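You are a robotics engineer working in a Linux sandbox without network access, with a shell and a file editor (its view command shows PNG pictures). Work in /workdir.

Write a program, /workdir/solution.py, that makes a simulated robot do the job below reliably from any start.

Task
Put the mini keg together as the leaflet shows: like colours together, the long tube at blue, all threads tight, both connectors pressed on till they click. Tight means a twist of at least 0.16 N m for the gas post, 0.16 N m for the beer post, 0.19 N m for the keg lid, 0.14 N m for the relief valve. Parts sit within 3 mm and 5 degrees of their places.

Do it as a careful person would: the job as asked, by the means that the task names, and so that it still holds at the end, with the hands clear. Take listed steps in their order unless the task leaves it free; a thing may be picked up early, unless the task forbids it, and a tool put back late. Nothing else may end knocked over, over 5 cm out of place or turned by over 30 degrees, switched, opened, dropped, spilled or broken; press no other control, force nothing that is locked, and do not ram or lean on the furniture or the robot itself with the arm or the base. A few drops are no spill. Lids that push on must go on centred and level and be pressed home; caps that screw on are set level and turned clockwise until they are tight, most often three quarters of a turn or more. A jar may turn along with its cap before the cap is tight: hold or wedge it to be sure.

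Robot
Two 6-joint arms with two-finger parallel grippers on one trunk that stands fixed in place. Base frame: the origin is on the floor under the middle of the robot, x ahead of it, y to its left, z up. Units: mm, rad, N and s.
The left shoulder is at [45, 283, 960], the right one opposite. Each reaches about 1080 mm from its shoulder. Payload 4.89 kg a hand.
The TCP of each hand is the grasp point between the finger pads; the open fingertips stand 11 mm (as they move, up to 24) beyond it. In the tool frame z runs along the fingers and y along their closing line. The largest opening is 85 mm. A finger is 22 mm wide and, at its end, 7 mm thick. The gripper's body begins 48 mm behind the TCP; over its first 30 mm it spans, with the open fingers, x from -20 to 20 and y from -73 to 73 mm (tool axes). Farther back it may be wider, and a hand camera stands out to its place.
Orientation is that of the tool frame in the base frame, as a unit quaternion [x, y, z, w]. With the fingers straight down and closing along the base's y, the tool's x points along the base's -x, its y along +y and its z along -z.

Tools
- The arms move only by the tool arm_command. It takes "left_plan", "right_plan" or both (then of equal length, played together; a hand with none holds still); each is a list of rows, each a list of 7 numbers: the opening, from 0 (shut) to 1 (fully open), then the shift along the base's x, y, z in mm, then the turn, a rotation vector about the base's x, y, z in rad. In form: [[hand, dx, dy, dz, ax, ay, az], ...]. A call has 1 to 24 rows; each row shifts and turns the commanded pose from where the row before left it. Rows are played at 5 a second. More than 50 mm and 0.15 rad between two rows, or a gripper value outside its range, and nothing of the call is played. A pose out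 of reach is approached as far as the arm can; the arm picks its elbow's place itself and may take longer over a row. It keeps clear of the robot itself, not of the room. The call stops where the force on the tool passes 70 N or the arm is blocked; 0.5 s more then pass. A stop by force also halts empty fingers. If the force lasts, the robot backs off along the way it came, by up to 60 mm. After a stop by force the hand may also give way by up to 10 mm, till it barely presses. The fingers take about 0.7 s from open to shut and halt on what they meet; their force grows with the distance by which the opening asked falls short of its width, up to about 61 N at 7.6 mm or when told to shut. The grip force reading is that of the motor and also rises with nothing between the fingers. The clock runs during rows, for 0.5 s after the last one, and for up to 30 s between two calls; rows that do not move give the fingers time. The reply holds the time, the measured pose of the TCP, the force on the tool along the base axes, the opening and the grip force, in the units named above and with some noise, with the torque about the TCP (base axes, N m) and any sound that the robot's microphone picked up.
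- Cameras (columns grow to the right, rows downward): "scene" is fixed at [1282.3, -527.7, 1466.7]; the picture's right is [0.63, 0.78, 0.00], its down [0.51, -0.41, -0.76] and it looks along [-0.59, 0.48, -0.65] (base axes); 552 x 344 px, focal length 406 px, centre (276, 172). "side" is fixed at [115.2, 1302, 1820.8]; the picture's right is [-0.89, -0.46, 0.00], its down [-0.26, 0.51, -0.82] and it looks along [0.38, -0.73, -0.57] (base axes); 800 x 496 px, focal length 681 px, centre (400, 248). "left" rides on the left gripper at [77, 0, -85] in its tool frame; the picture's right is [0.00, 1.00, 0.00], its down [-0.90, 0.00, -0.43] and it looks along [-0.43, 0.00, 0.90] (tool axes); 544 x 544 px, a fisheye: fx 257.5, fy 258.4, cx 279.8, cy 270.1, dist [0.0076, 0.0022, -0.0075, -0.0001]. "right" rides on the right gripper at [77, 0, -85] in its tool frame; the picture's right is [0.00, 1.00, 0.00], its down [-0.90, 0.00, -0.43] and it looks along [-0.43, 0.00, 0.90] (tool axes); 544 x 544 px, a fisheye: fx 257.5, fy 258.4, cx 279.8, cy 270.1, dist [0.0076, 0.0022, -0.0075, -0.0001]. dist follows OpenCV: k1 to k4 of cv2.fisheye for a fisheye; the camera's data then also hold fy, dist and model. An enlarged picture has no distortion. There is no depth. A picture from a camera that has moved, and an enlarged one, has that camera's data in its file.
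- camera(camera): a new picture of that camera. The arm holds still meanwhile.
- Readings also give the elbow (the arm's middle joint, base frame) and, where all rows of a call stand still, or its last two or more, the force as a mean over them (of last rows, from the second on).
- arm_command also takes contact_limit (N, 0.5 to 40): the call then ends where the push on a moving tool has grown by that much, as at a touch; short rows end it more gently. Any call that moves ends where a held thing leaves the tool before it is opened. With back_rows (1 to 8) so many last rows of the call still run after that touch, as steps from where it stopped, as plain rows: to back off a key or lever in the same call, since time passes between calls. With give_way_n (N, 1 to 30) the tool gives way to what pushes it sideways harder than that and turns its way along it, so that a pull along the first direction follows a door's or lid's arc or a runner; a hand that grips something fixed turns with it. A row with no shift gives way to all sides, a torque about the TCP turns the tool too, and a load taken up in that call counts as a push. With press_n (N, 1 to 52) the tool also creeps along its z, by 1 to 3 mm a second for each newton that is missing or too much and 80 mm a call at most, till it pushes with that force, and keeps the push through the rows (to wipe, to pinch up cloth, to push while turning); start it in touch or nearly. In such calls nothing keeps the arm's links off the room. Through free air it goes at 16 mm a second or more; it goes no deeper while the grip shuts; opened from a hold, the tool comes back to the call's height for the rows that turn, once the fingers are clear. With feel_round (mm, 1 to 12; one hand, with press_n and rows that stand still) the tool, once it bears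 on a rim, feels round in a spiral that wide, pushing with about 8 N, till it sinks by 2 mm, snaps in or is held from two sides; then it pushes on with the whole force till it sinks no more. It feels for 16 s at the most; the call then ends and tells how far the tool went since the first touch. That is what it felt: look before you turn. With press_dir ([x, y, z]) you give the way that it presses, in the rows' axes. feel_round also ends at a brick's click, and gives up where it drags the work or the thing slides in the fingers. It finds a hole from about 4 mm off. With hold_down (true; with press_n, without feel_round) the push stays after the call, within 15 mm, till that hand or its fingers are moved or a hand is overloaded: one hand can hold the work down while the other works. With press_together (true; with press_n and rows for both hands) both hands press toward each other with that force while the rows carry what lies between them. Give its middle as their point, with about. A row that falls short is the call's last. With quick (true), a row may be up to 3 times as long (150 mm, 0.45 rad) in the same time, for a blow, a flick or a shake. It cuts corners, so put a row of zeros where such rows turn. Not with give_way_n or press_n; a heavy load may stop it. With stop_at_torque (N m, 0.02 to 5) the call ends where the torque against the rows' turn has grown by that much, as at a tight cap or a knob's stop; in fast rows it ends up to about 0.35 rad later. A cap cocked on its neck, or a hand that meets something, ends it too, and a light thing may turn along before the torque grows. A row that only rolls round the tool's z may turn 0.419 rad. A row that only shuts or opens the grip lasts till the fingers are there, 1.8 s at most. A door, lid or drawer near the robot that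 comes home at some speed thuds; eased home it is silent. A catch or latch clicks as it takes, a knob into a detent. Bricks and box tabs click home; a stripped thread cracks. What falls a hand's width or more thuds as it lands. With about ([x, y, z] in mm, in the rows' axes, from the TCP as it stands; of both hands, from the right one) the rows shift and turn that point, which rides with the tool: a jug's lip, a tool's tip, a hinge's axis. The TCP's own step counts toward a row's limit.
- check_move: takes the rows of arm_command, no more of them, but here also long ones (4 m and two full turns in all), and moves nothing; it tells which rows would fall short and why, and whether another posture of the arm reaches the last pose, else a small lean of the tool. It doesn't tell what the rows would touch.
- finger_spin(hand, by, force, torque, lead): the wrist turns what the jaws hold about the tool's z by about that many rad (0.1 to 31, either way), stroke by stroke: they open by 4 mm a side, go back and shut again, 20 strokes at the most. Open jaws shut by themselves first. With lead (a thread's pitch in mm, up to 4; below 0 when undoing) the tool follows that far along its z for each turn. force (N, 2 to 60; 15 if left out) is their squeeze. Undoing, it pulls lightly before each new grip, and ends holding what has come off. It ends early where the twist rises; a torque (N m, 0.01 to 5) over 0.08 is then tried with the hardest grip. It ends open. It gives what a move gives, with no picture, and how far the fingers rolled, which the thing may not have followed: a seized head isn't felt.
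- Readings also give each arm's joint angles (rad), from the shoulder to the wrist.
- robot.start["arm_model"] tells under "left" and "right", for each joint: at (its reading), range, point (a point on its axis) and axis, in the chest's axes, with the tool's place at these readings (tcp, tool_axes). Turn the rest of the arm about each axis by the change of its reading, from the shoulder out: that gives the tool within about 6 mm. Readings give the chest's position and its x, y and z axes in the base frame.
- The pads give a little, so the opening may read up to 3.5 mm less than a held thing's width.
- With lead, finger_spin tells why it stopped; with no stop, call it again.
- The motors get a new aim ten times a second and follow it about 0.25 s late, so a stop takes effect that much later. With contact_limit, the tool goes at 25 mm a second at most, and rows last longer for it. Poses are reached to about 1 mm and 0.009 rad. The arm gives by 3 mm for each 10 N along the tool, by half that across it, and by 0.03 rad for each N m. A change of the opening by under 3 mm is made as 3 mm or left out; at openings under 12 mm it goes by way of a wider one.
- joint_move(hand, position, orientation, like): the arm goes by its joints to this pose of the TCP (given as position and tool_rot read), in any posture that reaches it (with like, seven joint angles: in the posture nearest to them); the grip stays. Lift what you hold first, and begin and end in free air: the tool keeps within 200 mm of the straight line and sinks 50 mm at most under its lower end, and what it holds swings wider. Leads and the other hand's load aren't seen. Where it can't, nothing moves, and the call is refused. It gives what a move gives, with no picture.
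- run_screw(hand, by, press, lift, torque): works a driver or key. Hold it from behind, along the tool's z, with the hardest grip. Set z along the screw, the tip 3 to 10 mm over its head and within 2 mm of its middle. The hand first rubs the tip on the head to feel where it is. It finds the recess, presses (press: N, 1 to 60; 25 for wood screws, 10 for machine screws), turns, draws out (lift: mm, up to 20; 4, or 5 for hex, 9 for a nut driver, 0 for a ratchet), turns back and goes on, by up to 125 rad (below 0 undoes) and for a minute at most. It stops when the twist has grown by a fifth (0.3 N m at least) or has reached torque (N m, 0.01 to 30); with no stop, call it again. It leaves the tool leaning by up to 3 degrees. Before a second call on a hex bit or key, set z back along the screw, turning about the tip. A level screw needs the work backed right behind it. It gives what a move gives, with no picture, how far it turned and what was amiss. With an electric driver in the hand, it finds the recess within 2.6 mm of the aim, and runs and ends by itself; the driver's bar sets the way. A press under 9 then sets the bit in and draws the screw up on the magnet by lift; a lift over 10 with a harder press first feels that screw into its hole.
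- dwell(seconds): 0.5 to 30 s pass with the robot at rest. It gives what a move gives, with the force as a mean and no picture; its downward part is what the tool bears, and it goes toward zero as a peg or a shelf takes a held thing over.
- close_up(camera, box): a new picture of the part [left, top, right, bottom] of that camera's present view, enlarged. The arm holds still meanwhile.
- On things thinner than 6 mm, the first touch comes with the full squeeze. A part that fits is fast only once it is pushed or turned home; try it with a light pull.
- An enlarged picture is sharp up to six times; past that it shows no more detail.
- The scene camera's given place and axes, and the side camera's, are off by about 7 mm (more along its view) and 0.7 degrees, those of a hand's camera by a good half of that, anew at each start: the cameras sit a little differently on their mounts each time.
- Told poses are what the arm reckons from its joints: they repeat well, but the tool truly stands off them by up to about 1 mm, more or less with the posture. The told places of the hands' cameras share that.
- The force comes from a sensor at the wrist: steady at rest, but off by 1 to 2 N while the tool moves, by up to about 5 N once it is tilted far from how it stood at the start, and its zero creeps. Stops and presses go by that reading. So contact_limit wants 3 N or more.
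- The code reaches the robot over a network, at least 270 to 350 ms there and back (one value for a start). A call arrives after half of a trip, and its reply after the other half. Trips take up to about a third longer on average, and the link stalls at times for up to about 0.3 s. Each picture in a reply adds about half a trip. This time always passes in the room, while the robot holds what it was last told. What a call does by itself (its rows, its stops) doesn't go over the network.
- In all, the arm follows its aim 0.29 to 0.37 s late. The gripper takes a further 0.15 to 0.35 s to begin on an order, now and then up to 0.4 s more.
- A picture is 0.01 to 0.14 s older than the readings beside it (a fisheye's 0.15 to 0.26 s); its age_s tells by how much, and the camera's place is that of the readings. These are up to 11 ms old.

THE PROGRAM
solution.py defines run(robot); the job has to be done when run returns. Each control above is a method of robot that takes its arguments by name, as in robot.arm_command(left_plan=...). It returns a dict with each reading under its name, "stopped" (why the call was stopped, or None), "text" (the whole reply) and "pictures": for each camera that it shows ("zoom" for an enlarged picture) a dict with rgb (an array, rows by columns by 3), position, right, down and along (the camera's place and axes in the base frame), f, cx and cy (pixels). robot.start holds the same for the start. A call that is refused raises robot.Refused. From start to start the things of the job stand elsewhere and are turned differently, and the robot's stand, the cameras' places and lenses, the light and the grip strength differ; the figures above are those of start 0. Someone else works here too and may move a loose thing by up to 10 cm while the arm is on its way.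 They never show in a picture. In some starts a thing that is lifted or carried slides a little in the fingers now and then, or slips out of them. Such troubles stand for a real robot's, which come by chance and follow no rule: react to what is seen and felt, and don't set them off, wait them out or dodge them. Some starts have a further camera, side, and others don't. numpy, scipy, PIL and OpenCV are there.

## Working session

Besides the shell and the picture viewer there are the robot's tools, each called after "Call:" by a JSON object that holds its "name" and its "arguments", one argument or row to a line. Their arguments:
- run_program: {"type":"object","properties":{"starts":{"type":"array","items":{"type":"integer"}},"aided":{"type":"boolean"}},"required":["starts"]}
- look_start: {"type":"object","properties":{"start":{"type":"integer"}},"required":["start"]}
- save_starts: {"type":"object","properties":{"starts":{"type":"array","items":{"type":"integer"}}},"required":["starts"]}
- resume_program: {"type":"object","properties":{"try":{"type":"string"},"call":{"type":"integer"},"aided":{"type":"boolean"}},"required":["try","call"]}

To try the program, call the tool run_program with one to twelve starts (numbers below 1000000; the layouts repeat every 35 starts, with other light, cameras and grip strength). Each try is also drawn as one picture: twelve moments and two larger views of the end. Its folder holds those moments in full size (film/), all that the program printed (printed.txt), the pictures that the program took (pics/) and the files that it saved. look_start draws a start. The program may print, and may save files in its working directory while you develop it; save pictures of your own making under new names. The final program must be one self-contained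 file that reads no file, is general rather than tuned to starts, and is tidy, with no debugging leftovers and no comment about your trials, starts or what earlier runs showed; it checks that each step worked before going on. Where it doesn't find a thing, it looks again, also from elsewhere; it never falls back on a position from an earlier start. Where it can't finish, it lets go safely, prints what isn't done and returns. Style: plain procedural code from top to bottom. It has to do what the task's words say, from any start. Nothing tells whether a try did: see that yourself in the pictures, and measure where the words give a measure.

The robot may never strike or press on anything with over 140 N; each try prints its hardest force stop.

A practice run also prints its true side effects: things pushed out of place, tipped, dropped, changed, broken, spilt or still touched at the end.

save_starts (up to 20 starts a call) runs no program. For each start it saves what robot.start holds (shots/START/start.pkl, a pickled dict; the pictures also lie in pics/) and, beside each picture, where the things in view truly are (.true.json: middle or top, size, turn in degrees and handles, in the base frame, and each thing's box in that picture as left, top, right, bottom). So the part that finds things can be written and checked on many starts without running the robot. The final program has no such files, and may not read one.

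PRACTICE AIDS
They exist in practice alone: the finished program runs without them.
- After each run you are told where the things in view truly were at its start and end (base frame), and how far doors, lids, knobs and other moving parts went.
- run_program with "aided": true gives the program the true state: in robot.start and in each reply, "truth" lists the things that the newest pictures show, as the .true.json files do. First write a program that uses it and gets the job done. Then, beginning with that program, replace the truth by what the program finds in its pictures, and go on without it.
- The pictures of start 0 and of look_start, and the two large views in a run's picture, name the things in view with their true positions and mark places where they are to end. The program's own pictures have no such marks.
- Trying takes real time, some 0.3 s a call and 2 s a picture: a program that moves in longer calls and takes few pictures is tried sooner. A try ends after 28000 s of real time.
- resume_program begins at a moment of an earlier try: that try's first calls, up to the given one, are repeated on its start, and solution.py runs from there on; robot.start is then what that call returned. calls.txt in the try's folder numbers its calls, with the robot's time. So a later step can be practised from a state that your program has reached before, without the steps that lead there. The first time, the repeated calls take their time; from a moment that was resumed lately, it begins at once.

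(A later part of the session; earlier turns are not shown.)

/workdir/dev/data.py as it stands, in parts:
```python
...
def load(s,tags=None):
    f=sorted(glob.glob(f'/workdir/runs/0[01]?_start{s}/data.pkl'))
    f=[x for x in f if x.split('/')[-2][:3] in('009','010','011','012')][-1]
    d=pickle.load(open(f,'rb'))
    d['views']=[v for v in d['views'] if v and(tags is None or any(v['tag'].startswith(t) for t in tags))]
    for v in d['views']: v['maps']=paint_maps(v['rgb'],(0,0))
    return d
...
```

Call:
{"name": "run_program", "arguments": {
  "starts": [184,185,186,187,188,189,190,191,192,193,194,195]
}}

```text
start 184: the program ran to its end; ended at 1664 s after 627 calls; force stops 0; side effects: none; picture: runs/049_start184/film.png
truly, at the start (base frame, mm): mini keg middle [798.0, -15.0, 817.0], turned 107.0 degrees; short dip tube middle [875.0, 369.0, 770.0], turned -170.0 degrees; poppet middle [775.0, 372.0, 754.0], turned -40.0 degrees; long dip tube middle [866.0, -340.0, 819.0], turned -86.0 degrees; poppet middle [896.0, -327.0, 754.0], turned -54.0 degrees; gas post middle [924.0, 309.0, 763.0], turned 166.0 degrees; gas connector middle [683.0, 355.0, 760.0], turned 112.0 degrees; beer post middle [651.0, -379.0, 763.0], turned 82.0 degrees; beer connector middle [733.0, -223.0, 756.0], turned 56.0 degrees; keg lid middle [671.0, 219.0, 761.0], turned -116.0 degrees; relief valve middle [923.0, -239.0, 753.0], turned 40.0 degrees; beer fitting board middle [773.0, -307.0, 762.0], turned -86.0 degrees; gas fitting board middle [793.0, 298.0, 753.0], turned -90.0 degrees
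truly, at the end (base frame, mm): mini keg middle [787.0, -25.0, 817.0], turned 106.0 degrees; short dip tube middle [834.0, -59.0, 875.0], turned -4.0 degrees; poppet middle [834.0, -59.0, 906.0], turned 63.0 degrees; long dip tube middle [808.0, 29.0, 826.0], turned -60.0 degrees; poppet middle [808.0, 29.0, 906.0], turned 86.0 degrees; gas post middle [834.0, -59.0, 904.0], turned -170.0 degrees; gas connector middle [825.0, -62.0, 925.0], turned 106.0 degrees; beer post middle [808.0, 29.0, 904.0], turned -178.0 degrees; beer connector middle [798.0, 26.0, 925.0], turned 106.0 degrees; keg lid middle [760.0, -33.0, 896.0], turned -135.0 degrees; relief valve middle [760.0, -33.0, 914.0], turned 61.0 degrees; kitchen scale tare button middle [365.0, -714.0, 839.0], slid to -0.0 (shut 0.0, open 2.0)
truly, parts that move: kitchen scale tare button slides from 0 (shut) to 2 (open) mm: -0 at the start, -0 to -0 on the way, -0 at the end
The gas post has taken a twist of 0.29 N m.
The beer post has taken a twist of 0.29 N m.
The lid has taken a twist of 0.33 N m.
The valve has taken a twist of 0.24 N m.
The keg is put together.

start 185: the program ran to its end; ended at 1678 s after 641 calls; force stops 0; side effects: none; picture: runs/049_start185/film.png
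truly, at the start (base frame, mm): mini keg middle [799.0, 1.0, 817.0], turned 109.0 degrees; short dip tube middle [875.0, 371.0, 770.0], turned -161.0 degrees; poppet middle [734.0, 239.0, 755.0], turned -173.0 degrees; long dip tube middle [857.0, -311.0, 819.0], turned -94.0 degrees; poppet middle [806.0, -267.0, 754.0], turned -69.0 degrees; gas post middle [944.0, 364.0, 753.0], turned 2.0 degrees; gas connector middle [773.0, 409.0, 760.0], turned 123.0 degrees; beer post middle [737.0, -276.0, 763.0], turned -144.0 degrees; beer connector middle [654.0, -228.0, 759.0], turned 120.0 degrees; keg lid middle [659.0, 288.0, 761.0], turned -124.0 degrees; relief valve middle [764.0, -193.0, 762.0], turned 178.0 degrees; beer fitting board middle [770.0, -265.0, 762.0], turned -94.0 degrees; gas fitting board middle [778.0, 363.0, 753.0], turned -88.0 degrees
truly, at the end (base frame, mm): mini keg middle [779.0, -13.0, 817.0], turned 109.0 degrees; short dip tube middle [827.0, -45.0, 875.0], turned 163.0 degrees; poppet middle [828.0, -44.0, 906.0], turned -54.0 degrees; long dip tube middle [797.0, 42.0, 826.0], turned -7.0 degrees; poppet middle [798.0, 42.0, 906.0], turned 85.0 degrees; gas post middle [828.0, -45.0, 904.0], turned 82.0 degrees; gas connector middle [818.0, -48.0, 925.0], turned 108.0 degrees; beer post middle [797.0, 42.0, 904.0], turned 142.0 degrees; beer connector middle [788.0, 39.0, 925.0], turned 109.0 degrees; keg lid middle [752.0, -23.0, 896.0], turned -141.0 degrees; relief valve middle [752.0, -23.0, 914.0], turned -174.0 degrees; kitchen scale tare button middle [365.0, -664.0, 839.0], slid to -0.0 (shut 0.0, open 2.0); kitchen scale middle [420.0, -750.0, 829.0], turned 180.0 degrees; sponge middle [660.0, -690.0, 836.0], turned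 0.0 degrees
truly, parts that move: kitchen scale tare button slides from 0 (shut) to 2 (open) mm: -0 at the start, -0 to -0 on the way, -0 at the end
The gas post has taken a twist of 0.31 N m.
The beer post has taken a twist of 0.30 N m.
The lid has taken a twist of 0.33 N m.
The valve has taken a twist of 0.36 N m.
The keg is put together.

start 186: the program ran to its end; ended at 1391 s after 553 calls; force stops 0; side effects: none; picture: runs/049_start186/film.png
truly, at the start (base frame, mm): mini keg middle [852.0, -36.0, 817.0], turned 149.0 degrees; short dip tube middle [935.0, 319.0, 770.0], turned -73.0 degrees; poppet middle [938.0, 270.0, 754.0], turned 31.0 degrees; long dip tube middle [920.0, -360.0, 819.0], turned -90.0 degrees; poppet middle [753.0, -224.0, 745.0], turned 1.0 degrees; gas post middle [828.0, 295.0, 762.0], turned -160.0 degrees; gas connector middle [722.0, 368.0, 756.0], turned -159.0 degrees; beer post middle [868.0, -201.0, 753.0], turned -126.0 degrees; beer connector middle [735.0, -297.0, 760.0], turned -111.0 degrees; keg lid middle [918.0, 193.0, 762.0], turned -42.0 degrees; relief valve middle [736.0, -410.0, 753.0], turned 168.0 degrees
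truly, at the end (base frame, mm): mini keg middle [771.0, -52.0, 817.0], turned 149.0 degrees; short dip tube middle [829.0, -45.0, 875.0], turned 101.0 degrees; poppet middle [829.0, -45.0, 906.0], turned 137.0 degrees; long dip tube middle [750.0, 2.0, 826.0], turned 8.0 degrees; poppet middle [750.0, 2.0, 906.0], turned -18.0 degrees; gas post middle [829.0, -44.0, 908.0], turned 52.0 degrees; gas connector middle [723.0, 368.0, 756.0], turned -159.0 degrees; beer post middle [845.0, -279.0, 770.0], turned -64.0 degrees; beer connector middle [735.0, -297.0, 760.0], turned -111.0 degrees; keg lid middle [918.0, 193.0, 761.0], turned -42.0 degrees; relief valve middle [736.0, -410.0, 753.0], turned 168.0 degrees; kitchen scale tare button middle [415.0, -714.0, 839.0], slid to -0.0 (shut 0.0, open 2.0)
truly, parts that move: kitchen scale tare button slides from 0 (shut) to 2 (open) mm: -0 at the start, -0 to -0 on the way, -0 at the end; pizza box left side turns from 90 (shut) to 0 (open) degrees: 0 at the start, 0 to 0 on the way, 0 at the end
The long tube has slid in the fingers.
The beer poppet has left the fingers.
Stopped: the beer post cannot be found. Not done: gas post, beer post, lid, valve, gas connector, beer connector.

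start 187: the program ran to its end; ended at 1711 s after 668 calls; force stops 0; side effects: none; picture: runs/049_start187/film.png
truly, at the start (base frame, mm): mini keg middle [843.0, 53.0, 817.0], turned -96.0 degrees; short dip tube middle [915.0, 342.0, 770.0], turned -172.0 degrees; poppet middle [882.0, 397.0, 745.0], turned -79.0 degrees; long dip tube middle [883.0, -331.0, 819.0], turned -93.0 degrees; poppet middle [854.0, -351.0, 754.0], turned -98.0 degrees; gas post middle [742.0, 408.0, 753.0], turned 99.0 degrees; gas connector middle [635.0, 325.0, 755.0], turned 159.0 degrees; beer post middle [755.0, -194.0, 756.0], turned 37.0 degrees; beer connector middle [745.0, -312.0, 760.0], turned -159.0 degrees; keg lid middle [864.0, 259.0, 764.0], turned 149.0 degrees; relief valve middle [839.0, -247.0, 762.0], turned 85.0 degrees; gas fitting board middle [785.0, 295.0, 753.0], turned -96.0 degrees; beer fitting board middle [795.0, -286.0, 762.0], turned -93.0 degrees; sponge middle [660.0, -690.0, 836.0], turned 0.0 degrees
truly, at the end (base frame, mm): mini keg middle [822.0, 57.0, 817.0], turned -96.0 degrees; short dip tube middle [791.0, 107.0, 875.0], turned 96.0 degrees; poppet middle [791.0, 107.0, 906.0], turned -3.0 degrees; long dip tube middle [782.0, 15.0, 826.0], turned -6.0 degrees; poppet middle [783.0, 16.0, 906.0], turned -178.0 degrees; gas post middle [791.0, 107.0, 904.0], turned -116.0 degrees; gas connector middle [801.0, 106.0, 925.0], turned -96.0 degrees; beer post middle [782.0, 15.0, 903.0], turned -104.0 degrees; beer connector middle [792.0, 14.0, 925.0], turned -95.0 degrees; keg lid middle [850.0, 54.0, 896.0], turned 178.0 degrees; relief valve middle [850.0, 54.0, 914.0], turned -16.0 degrees; kitchen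 scale tare button middle [365.0, -664.0, 839.0], slid to -0.0 (shut 0.0, open 2.0); kitchen scale middle [420.0, -750.0, 829.0], turned 180.0 degrees; sponge middle [660.0, -690.0, 836.0], turned 0.0 degrees
truly, parts that move: kitchen scale tare button slides from 0 (shut) to 2 (open) mm: -0 at the start, -0 to -0 on the way, -0 at the end; pizza box left back ear turns from 90 (shut) to 0 (open) degrees: 0 at the start, 0 to 0 on the way, 0 at the end; pizza box left side turns from 90 (shut) to 0 (open) degrees: 0 at the start, 0 to 0 on the way, 0 at the end
The gas post has taken a twist of 0.29 N m.
The beer post has taken a twist of 0.38 N m.
The lid has taken a twist of 0.34 N m.
The valve has taken a twist of 0.24 N m.
The keg is put together.

start 188: the program ran to its end; ended at 1975 s after 743 calls; force stops 0; side effects: none; picture: runs/049_start188/film.png
truly, at the start (base frame, mm): mini keg middle [733.0, 65.0, 817.0], turned -167.0 degrees; short dip tube middle [924.0, 295.0, 761.0], turned -138.0 degrees; poppet middle [877.0, 340.0, 754.0], turned 57.0 degrees; long dip tube middle [875.0, -319.0, 819.0], turned -95.0 degrees; poppet middle [821.0, -258.0, 754.0], turned 150.0 degrees; gas post middle [759.0, 422.0, 753.0], turned 45.0 degrees; gas connector middle [647.0, 384.0, 758.0], turned 81.0 degrees; beer post middle [846.0, -168.0, 753.0], turned 114.0 degrees; beer connector middle [682.0, -360.0, 756.0], turned -91.0 degrees; keg lid middle [798.0, 286.0, 764.0], turned 124.0 degrees; relief valve middle [682.0, -257.0, 762.0], turned 110.0 degrees; gas fitting board middle [763.0, 317.0, 753.0], turned -80.0 degrees; beer fitting board middle [789.0, -272.0, 762.0], turned -95.0 degrees
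truly, at the end (base frame, mm): mini keg middle [734.0, 64.0, 817.0], turned -168.0 degrees; short dip tube middle [772.0, 109.0, 875.0], turned -129.0 degrees; poppet middle [773.0, 110.0, 906.0], turned -42.0 degrees; long dip tube middle [682.0, 90.0, 826.0], turned 149.0 degrees; poppet middle [683.0, 90.0, 906.0], turned 50.0 degrees; gas post middle [772.0, 109.0, 904.0], turned 173.0 degrees; gas connector middle [774.0, 99.0, 925.0], turned -169.0 degrees; beer post middle [682.0, 90.0, 904.0], turned -171.0 degrees; beer connector middle [684.0, 80.0, 925.0], turned -168.0 degrees; keg lid middle [740.0, 37.0, 896.0], turned 110.0 degrees; relief valve middle [740.0, 37.0, 914.0], turned 132.0 degrees; kitchen scale tare button middle [365.0, -664.0, 839.0], slid to -0.0 (shut 0.0, open 2.0); kitchen scale middle [420.0, -750.0, 829.0], turned 180.0 degrees; sponge middle [660.0, -690.0, 836.0], turned 0.0 degrees
truly, parts that move: kitchen scale tare button slides from 0 (shut) to 2 (open) mm: -0 at the start, -0 to -0 on the way, -0 at the end
The beer post has slid in the fingers.
The gas post has taken a twist of 0.28 N m.
The beer post has taken a twist of 0.31 N m.
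The lid has taken a twist of 0.35 N m.
The valve has taken a twist of 0.24 N m.
The keg is put together.

start 189: the program ran to its end; ended at 1693 s after 639 calls; force stops 0; side effects: none; picture: runs/049_start189/film.png
truly, at the start (base frame, mm): mini keg middle [791.0, 10.0, 817.0], turned -41.0 degrees; short dip tube middle [883.0, 348.0, 770.0], turned 82.0 degrees; poppet middle [798.0, 262.0, 755.0], turned -39.0 degrees; long dip tube middle [859.0, -317.0, 819.0], turned -91.0 degrees; poppet middle [797.0, -228.0, 754.0], turned 73.0 degrees; gas post middle [755.0, 392.0, 763.0], turned -179.0 degrees; gas connector middle [673.0, 399.0, 758.0], turned 160.0 degrees; beer post middle [666.0, -332.0, 762.0], turned -29.0 degrees; beer connector middle [632.0, -270.0, 757.0], turned -105.0 degrees; keg lid middle [707.0, 280.0, 762.0], turned 142.0 degrees; relief valve middle [645.0, -210.0, 762.0], turned -118.0 degrees; beer fitting board middle [770.0, -275.0, 762.0], turned -91.0 degrees
truly, at the end (base frame, mm): mini keg middle [791.0, 10.0, 817.0], turned -41.0 degrees; short dip tube middle [733.0, 14.0, 875.0], turned -42.0 degrees; poppet middle [733.0, 13.0, 906.0], turned -50.0 degrees; long dip tube middle [802.0, -47.0, 826.0], turned -150.0 degrees; poppet middle [801.0, -47.0, 906.0], turned 62.0 degrees; gas post middle [733.0, 14.0, 904.0], turned 38.0 degrees; gas connector middle [739.0, 21.0, 925.0], turned -42.0 degrees; beer post middle [802.0, -47.0, 904.0], turned -93.0 degrees; beer connector middle [808.0, -40.0, 925.0], turned -41.0 degrees; keg lid middle [810.0, 31.0, 896.0], turned 125.0 degrees; relief valve middle [810.0, 31.0, 914.0], turned 110.0 degrees; kitchen scale tare button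 middle [365.0, -664.0, 839.0], slid to -0.0 (shut 0.0, open 2.0); kitchen scale middle [420.0, -750.0, 829.0], turned 180.0 degrees; sponge middle [660.0, -690.0, 836.0], turned 0.0 degrees
truly, parts that move: kitchen scale tare button slides from 0 (shut) to 2 (open) mm: -0 at the start, -0 to -0 on the way, -0 at the end
The gas post has taken a twist of 0.29 N m.
The beer post has taken a twist of 0.29 N m.
The lid has slid in the fingers.
The lid has taken a twist of 0.33 N m.
The valve has taken a twist of 0.26 N m.
The keg is put together.

start 190: the program ran to its end; ended at 1820 s after 684 calls; force stops 0; side effects: none; picture: runs/049_start190/film.png
truly, at the start (base frame, mm): mini keg middle [813.0, 70.0, 817.0], turned 14.0 degrees; short dip tube middle [924.0, 412.0, 770.0], turned -47.0 degrees; poppet middle [826.0, 338.0, 754.0], turned 134.0 degrees; long dip tube middle [940.0, -337.0, 819.0], turned -98.0 degrees; poppet middle [942.0, -290.0, 754.0], turned 36.0 degrees; gas post middle [752.0, 304.0, 762.0], turned 39.0 degrees; gas connector middle [828.0, 463.0, 755.0], turned 27.0 degrees; beer post middle [725.0, -173.0, 753.0], turned 112.0 degrees; beer connector middle [793.0, -382.0, 752.0], turned -88.0 degrees; keg lid middle [907.0, 317.0, 764.0], turned 20.0 degrees; relief valve middle [761.0, -285.0, 762.0], turned 165.0 degrees; gas fitting board middle [846.0, 375.0, 753.0], turned -74.0 degrees
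truly, at the end (base frame, mm): mini keg middle [784.0, 85.0, 817.0], turned 14.0 degrees; short dip tube middle [748.0, 40.0, 875.0], turned 149.0 degrees; poppet middle [748.0, 39.0, 906.0], turned -12.0 degrees; long dip tube middle [837.0, 62.0, 826.0], turned -104.0 degrees; poppet middle [838.0, 62.0, 906.0], turned -180.0 degrees; gas post middle [748.0, 39.0, 904.0], turned 95.0 degrees; gas connector middle [746.0, 49.0, 925.0], turned 14.0 degrees; beer post middle [838.0, 62.0, 903.0], turned -59.0 degrees; beer connector middle [835.0, 72.0, 925.0], turned 14.0 degrees; keg lid middle [777.0, 113.0, 896.0], turned 18.0 degrees; relief valve middle [777.0, 113.0, 914.0], turned 76.0 degrees; kitchen scale tare button middle [415.0, -664.0, 839.0], slid to -0.0 (shut 0.0, open 2.0); kitchen scale middle [470.0, -750.0, 829.0], turned 180.0 degrees
truly, parts that move: kitchen scale tare button slides from 0 (shut) to 2 (open) mm: -0 at the start, -0 to -0 on the way, -0 at the end
The gas post has taken a twist of 0.32 N m.
The beer post has taken a twist of 0.35 N m.
The lid has taken a twist of 0.35 N m.
The valve has taken a twist of 0.24 N m.
The keg is put together.

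start 191: the program ran to its end; ended at 1777 s after 665 calls; force stops 0; side effects: none; picture: runs/049_start191/film.png
truly, at the start (base frame, mm): mini keg middle [753.0, -61.0, 817.0], turned 116.0 degrees; short dip tube middle [910.0, 245.0, 770.0], turned 24.0 degrees; poppet middle [819.0, 324.0, 755.0], turned 139.0 degrees; long dip tube middle [871.0, -418.0, 819.0], turned -90.0 degrees; poppet middle [709.0, -289.0, 755.0], turned 53.0 degrees; gas post middle [661.0, 181.0, 756.0], turned -134.0 degrees; gas connector middle [774.0, 292.0, 758.0], turned 74.0 degrees; beer post middle [634.0, -324.0, 756.0], turned 179.0 degrees; beer connector middle [718.0, -392.0, 760.0], turned -131.0 degrees; keg lid middle [789.0, 140.0, 764.0], turned -177.0 degrees; relief valve middle [959.0, -449.0, 753.0], turned -136.0 degrees; gas fitting board middle [802.0, 201.0, 753.0], turned -88.0 degrees
truly, at the end (base frame, mm): mini keg middle [746.0, -67.0, 817.0], turned 114.0 degrees; short dip tube middle [798.0, -95.0, 875.0], turned 62.0 degrees; poppet middle [798.0, -95.0, 906.0], turned -107.0 degrees; long dip tube middle [761.0, -11.0, 826.0], turned 167.0 degrees; poppet middle [760.0, -11.0, 906.0], turned 77.0 degrees; gas post middle [798.0, -95.0, 904.0], turned -131.0 degrees; gas connector middle [789.0, -99.0, 925.0], turned 113.0 degrees; beer post middle [760.0, -11.0, 904.0], turned 145.0 degrees; beer connector middle [751.0, -15.0, 925.0], turned 115.0 degrees; keg lid middle [721.0, -79.0, 896.0], turned 173.0 degrees; relief valve middle [721.0, -79.0, 914.0], turned 165.0 degrees; kitchen scale tare button middle [365.0, -764.0, 839.0], slid to -0.0 (shut 0.0, open 2.0)
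truly, parts that move: kitchen scale tare button slides from 0 (shut) to 2 (open) mm: -0 at the start, -0 to -0 on the way, -0 at the end
The gas post has taken a twist of 0.28 N m.
The beer post has taken a twist of 0.29 N m.
The lid has taken a twist of 0.34 N m.
The valve has taken a twist of 0.25 N m.
The keg is put together.

start 192: the program ran to its end; ended at 1896 s after 708 calls; force stops 0; side effects: none; picture: runs/049_start192/film.png
truly, at the start (base frame, mm): mini keg middle [802.0, 23.0, 817.0], turned -47.0 degrees; short dip tube middle [917.0, 422.0, 761.0], turned 145.0 degrees; poppet middle [852.0, 327.0, 754.0], turned -57.0 degrees; long dip tube middle [895.0, -255.0, 819.0], turned -68.0 degrees; poppet middle [679.0, -294.0, 754.0], turned 118.0 degrees; gas post middle [637.0, 397.0, 756.0], turned -166.0 degrees; gas connector middle [726.0, 334.0, 760.0], turned -21.0 degrees; beer post middle [800.0, -269.0, 762.0], turned -81.0 degrees; beer connector middle [744.0, -161.0, 754.0], turned 89.0 degrees; keg lid middle [763.0, 258.0, 764.0], turned -5.0 degrees; relief valve middle [907.0, -339.0, 753.0], turned -139.0 degrees; gas fitting board middle [780.0, 330.0, 753.0], turned -90.0 degrees
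truly, at the end (base frame, mm): mini keg middle [804.0, 23.0, 817.0], turned -47.0 degrees; short dip tube middle [746.0, 32.0, 875.0], turned -32.0 degrees; poppet middle [746.0, 33.0, 906.0], turned -3.0 degrees; long dip tube middle [809.0, -35.0, 826.0], turned 42.0 degrees; poppet middle [809.0, -34.0, 906.0], turned -175.0 degrees; gas post middle [746.0, 32.0, 903.0], turned -140.0 degrees; gas connector middle [753.0, 39.0, 925.0], turned -48.0 degrees; beer post middle [809.0, -35.0, 904.0], turned -119.0 degrees; beer connector middle [816.0, -28.0, 925.0], turned -46.0 degrees; keg lid middle [824.0, 42.0, 896.0], turned -37.0 degrees; relief valve middle [824.0, 42.0, 914.0], turned 158.0 degrees; kitchen scale tare button middle [365.0, -664.0, 839.0], slid to -0.0 (shut 0.0, open 2.0); kitchen scale middle [420.0, -750.0, 829.0], turned 180.0 degrees; sponge middle [660.0, -690.0, 836.0], turned 0.0 degrees
truly, parts that move: kitchen scale tare button slides from 0 (shut) to 2 (open) mm: -0 at the start, -0 to -0 on the way, -0 at the end
The gas post has left the fingers.
The gas post has taken a twist of 0.61 N m.
The beer post has taken a twist of 0.28 N m.
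The lid has taken a twist of 0.33 N m.
The valve has slid in the fingers.
The valve has taken a twist of 0.25 N m.
The keg is put together.

start 193: the program ran to its end; ended at 1699 s after 630 calls; force stops 0; side effects: none; picture: runs/049_start193/film.png
truly, at the start (base frame, mm): mini keg middle [751.0, -21.0, 817.0], turned 73.0 degrees; short dip tube middle [879.0, 388.0, 770.0], turned 161.0 degrees; poppet middle [827.0, 286.0, 755.0], turned 12.0 degrees; long dip tube middle [875.0, -323.0, 819.0], turned -98.0 degrees; poppet middle [936.0, -307.0, 745.0], turned 171.0 degrees; gas post middle [795.0, 335.0, 763.0], turned -76.0 degrees; gas connector middle [755.0, 396.0, 760.0], turned 127.0 degrees; beer post middle [813.0, -170.0, 753.0], turned 49.0 degrees; beer connector middle [666.0, -312.0, 759.0], turned 170.0 degrees; keg lid middle [669.0, 308.0, 761.0], turned 28.0 degrees; relief valve middle [692.0, -193.0, 762.0], turned -12.0 degrees; beer fitting board middle [792.0, -271.0, 762.0], turned -98.0 degrees
truly, at the end (base frame, mm): mini keg middle [748.0, -19.0, 817.0], turned 68.0 degrees; short dip tube middle [765.0, -75.0, 875.0], turned 70.0 degrees; poppet middle [765.0, -75.0, 906.0], turned 95.0 degrees; long dip tube middle [799.0, 10.0, 826.0], turned -5.0 degrees; poppet middle [799.0, 10.0, 906.0], turned -137.0 degrees; gas post middle [765.0, -75.0, 904.0], turned 76.0 degrees; gas connector middle [755.0, -71.0, 925.0], turned 67.0 degrees; beer post middle [799.0, 10.0, 904.0], turned 92.0 degrees; beer connector middle [790.0, 14.0, 925.0], turned 67.0 degrees; keg lid middle [722.0, -8.0, 896.0], turned 11.0 degrees; relief valve middle [722.0, -8.0, 914.0], turned -6.0 degrees;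 kitchen scale tare button middle [365.0, -664.0, 839.0], slid to -0.0 (shut 0.0, open 2.0); kitchen scale middle [420.0, -750.0, 829.0], turned 180.0 degrees; sponge middle [660.0, -690.0, 836.0], turned 0.0 degrees
truly, parts that move: kitchen scale tare button slides from 0 (shut) to 2 (open) mm: -0 at the start, -0 to -0 on the way, -0 at the end
The gas post has taken a twist of 0.29 N m.
The beer post has taken a twist of 0.30 N m.
The lid has taken a twist of 0.34 N m.
The valve has taken a twist of 0.25 N m.
The keg is put together.

start 194: the program ran to its end; ended at 1668 s after 628 calls; force stops 0; side effects: none; picture: runs/049_start194/film.png
truly, at the start (base frame, mm): mini keg middle [815.0, -66.0, 817.0], turned -60.0 degrees; short dip tube middle [958.0, 332.0, 770.0], turned 165.0 degrees; poppet middle [768.0, 375.0, 749.0], turned -9.0 degrees; long dip tube middle [940.0, -347.0, 819.0], turned -75.0 degrees; poppet middle [854.0, -299.0, 754.0], turned 42.0 degrees; gas post middle [963.0, 283.0, 763.0], turned 46.0 degrees; gas connector middle [716.0, 206.0, 756.0], turned -1.0 degrees; beer post middle [685.0, -300.0, 756.0], turned -146.0 degrees; beer connector middle [750.0, -380.0, 760.0], turned -2.0 degrees; keg lid middle [814.0, 245.0, 764.0], turned 161.0 degrees; relief valve middle [762.0, -302.0, 762.0], turned 44.0 degrees; gas fitting board middle [829.0, 276.0, 753.0], turned -99.0 degrees; beer fitting board middle [842.0, -333.0, 762.0], turned -75.0 degrees
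truly, at the end (base frame, mm): mini keg middle [817.0, -66.0, 817.0], turned -61.0 degrees; short dip tube middle [763.0, -42.0, 875.0], turned 170.0 degrees; poppet middle [763.0, -42.0, 906.0], turned -10.0 degrees; long dip tube middle [807.0, -123.0, 826.0], turned 44.0 degrees; poppet middle [807.0, -123.0, 906.0], turned 64.0 degrees; gas post middle [763.0, -43.0, 904.0], turned -161.0 degrees; gas connector middle [772.0, -38.0, 925.0], turned -62.0 degrees; beer post middle [807.0, -123.0, 904.0], turned -87.0 degrees; beer connector middle [816.0, -119.0, 925.0], turned -62.0 degrees; keg lid middle [841.0, -52.0, 896.0], turned -76.0 degrees; relief valve middle [841.0, -52.0, 914.0], turned -38.0 degrees; kitchen scale tare button middle [415.0, -714.0, 839.0], slid to -0.0 (shut 0.0, open 2.0)
truly, parts that move: kitchen scale tare button slides from 0 (shut) to 2 (open) mm: -0 at the start, -0 to -0 on the way, -0 at the end
The gas post has taken a twist of 0.28 N m.
The beer post has taken a twist of 0.29 N m.
The lid has taken a twist of 0.35 N m.
The valve has taken a twist of 0.28 N m.
The keg is put together.

start 195: the program ran to its end; ended at 1729 s after 645 calls; force stops 0; side effects: none; picture: runs/049_start195/film.png
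truly, at the start (base frame, mm): mini keg middle [767.0, -3.0, 817.0], turned -33.0 degrees; short dip tube middle [923.0, 419.0, 761.0], turned 125.0 degrees; poppet middle [763.0, 327.0, 754.0], turned 138.0 degrees; long dip tube middle [886.0, -336.0, 819.0], turned -96.0 degrees; poppet middle [728.0, -235.0, 754.0], turned 146.0 degrees; gas post middle [886.0, 303.0, 762.0], turned -120.0 degrees; gas connector middle [676.0, 420.0, 758.0], turned 95.0 degrees; beer post middle [876.0, -299.0, 762.0], turned -153.0 degrees; beer connector middle [660.0, -239.0, 756.0], turned -120.0 degrees; keg lid middle [717.0, 235.0, 761.0], turned -3.0 degrees; relief valve middle [822.0, -356.0, 762.0], turned 102.0 degrees; gas fitting board middle [780.0, 330.0, 753.0], turned -90.0 degrees
truly, at the end (base frame, mm): mini keg middle [767.0, -3.0, 817.0], turned -33.0 degrees; short dip tube middle [710.0, -8.0, 875.0], turned -48.0 degrees; poppet middle [709.0, -8.0, 906.0], turned -29.0 degrees; long dip tube middle [786.0, -58.0, 826.0], turned -69.0 degrees; poppet middle [786.0, -58.0, 906.0], turned -140.0 degrees; gas post middle [709.0, -8.0, 904.0], turned 135.0 degrees; gas connector middle [715.0, 0.0, 925.0], turned -33.0 degrees; beer post middle [786.0, -58.0, 903.0], turned -98.0 degrees; beer connector middle [791.0, -50.0, 925.0], turned -33.0 degrees; keg lid middle [783.0, 20.0, 896.0], turned 0.0 degrees; relief valve middle [783.0, 20.0, 914.0], turned 127.0 degrees; kitchen scale tare button middle [365.0, -664.0, 839.0], slid to -0.0 (shut 0.0, open 2.0); kitchen scale middle [420.0, -750.0, 829.0], turned 180.0 degrees; sponge middle [660.0, -690.0, 836.0], turned 0.0 degrees
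truly, parts that move: kitchen scale tare button slides from 0 (shut) to 2 (open) mm: -0 at the start, -0 to -0 on the way, -0 at the end
The gas post has taken a twist of 0.28 N m.
The beer post has taken a twist of 0.44 N m.
The lid has taken a twist of 0.35 N m.
The valve has taken a twist of 0.32 N m.
The keg is put together.
```

```bash
cd /workdir; python3 - <<'E'
import glob,json,numpy as np,cv2
P=np.array([845,-279,770.]); T=[]
for f in sorted(glob.glob('runs/049_start186/pics/*_zoom.png')):
    j=json.load(open(f[:-3]+'json')); d=P-j['position']; q=np.array([d@j['right'],d@j['down'],d@j['along']]); u=q[:2]/q[2]*j['f']+(j['cx'],j['cy'])
    if q[2]>0 and (u>10).all() and (u<534).all():
        im=cv2.imread(f); s=45*j['f']/q[2]; k=90/s
        im=cv2.warpAffine(im,np.array([[k,0,90-k*u[0]],[0,k,90-k*u[1]]]),(180,180),flags=cv2.INTER_CUBIC); cv2.putText(im,f[-12:-9]+' %d'%(272*q[2]/j['f']),(3,14),0,.45,(0,255,255),1); T.append(im)
while len(T)%8: T.append(T[0]*0)
cv2.imwrite('pics/m186.png',np.vstack([np.hstack(T[i:i+8]) for i in range(0,len(T),8)]))
E
```

```text
(no output)
```

View /workdir/pics/m186.png

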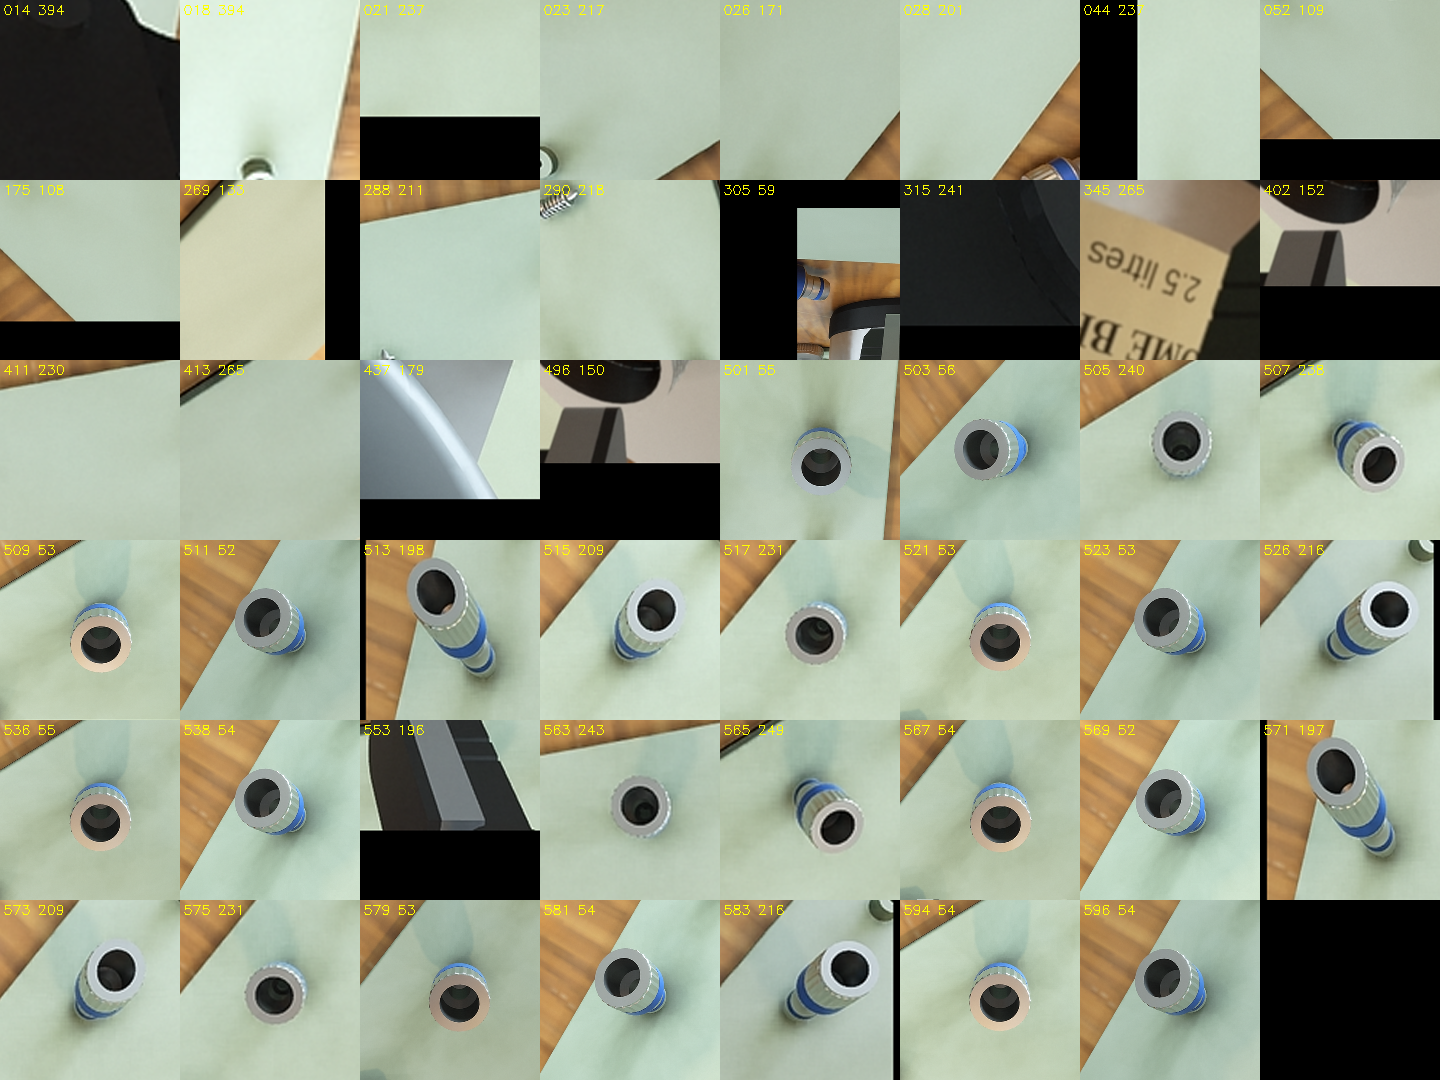

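```bash
cd /workdir && wc -l src/*.py solution.py && ls
```

```text
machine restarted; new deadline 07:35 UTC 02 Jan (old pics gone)
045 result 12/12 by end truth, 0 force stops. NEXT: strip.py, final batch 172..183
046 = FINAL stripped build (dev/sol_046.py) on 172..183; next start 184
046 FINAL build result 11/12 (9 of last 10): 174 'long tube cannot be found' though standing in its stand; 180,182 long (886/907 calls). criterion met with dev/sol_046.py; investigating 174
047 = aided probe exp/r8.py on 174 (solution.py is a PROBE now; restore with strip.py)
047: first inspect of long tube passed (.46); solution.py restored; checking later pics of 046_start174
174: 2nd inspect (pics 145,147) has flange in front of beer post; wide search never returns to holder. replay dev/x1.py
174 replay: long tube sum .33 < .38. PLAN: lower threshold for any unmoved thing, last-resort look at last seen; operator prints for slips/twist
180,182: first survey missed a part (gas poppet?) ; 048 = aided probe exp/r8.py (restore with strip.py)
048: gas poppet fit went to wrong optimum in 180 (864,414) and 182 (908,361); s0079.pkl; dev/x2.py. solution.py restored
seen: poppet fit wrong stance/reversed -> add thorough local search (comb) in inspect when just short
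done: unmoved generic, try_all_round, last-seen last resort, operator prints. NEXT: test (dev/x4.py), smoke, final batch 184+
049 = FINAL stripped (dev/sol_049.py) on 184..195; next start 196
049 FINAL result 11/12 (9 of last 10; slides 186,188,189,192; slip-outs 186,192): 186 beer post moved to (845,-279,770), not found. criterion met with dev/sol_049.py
   263 src/1_base.py
   159 src/2_fit.py
   421 src/3_robot.py
   516 src/4_find.py
   190 src/5_plan.py
   320 src/6_handle.py
   175 src/7_seat.py
   102 src/8_fasten.py
   268 src/9_run.py
  2374 solution.py
  4788 total
build.sh
dev
ed.py
exp
kept.py
kn.py
lg.sh
lib.py
mont.py
pics
runs
seg.sh
shots
sm.sh
solution.py
src
start0
strip.py
summ.py
summ2.py
tw.sh
```

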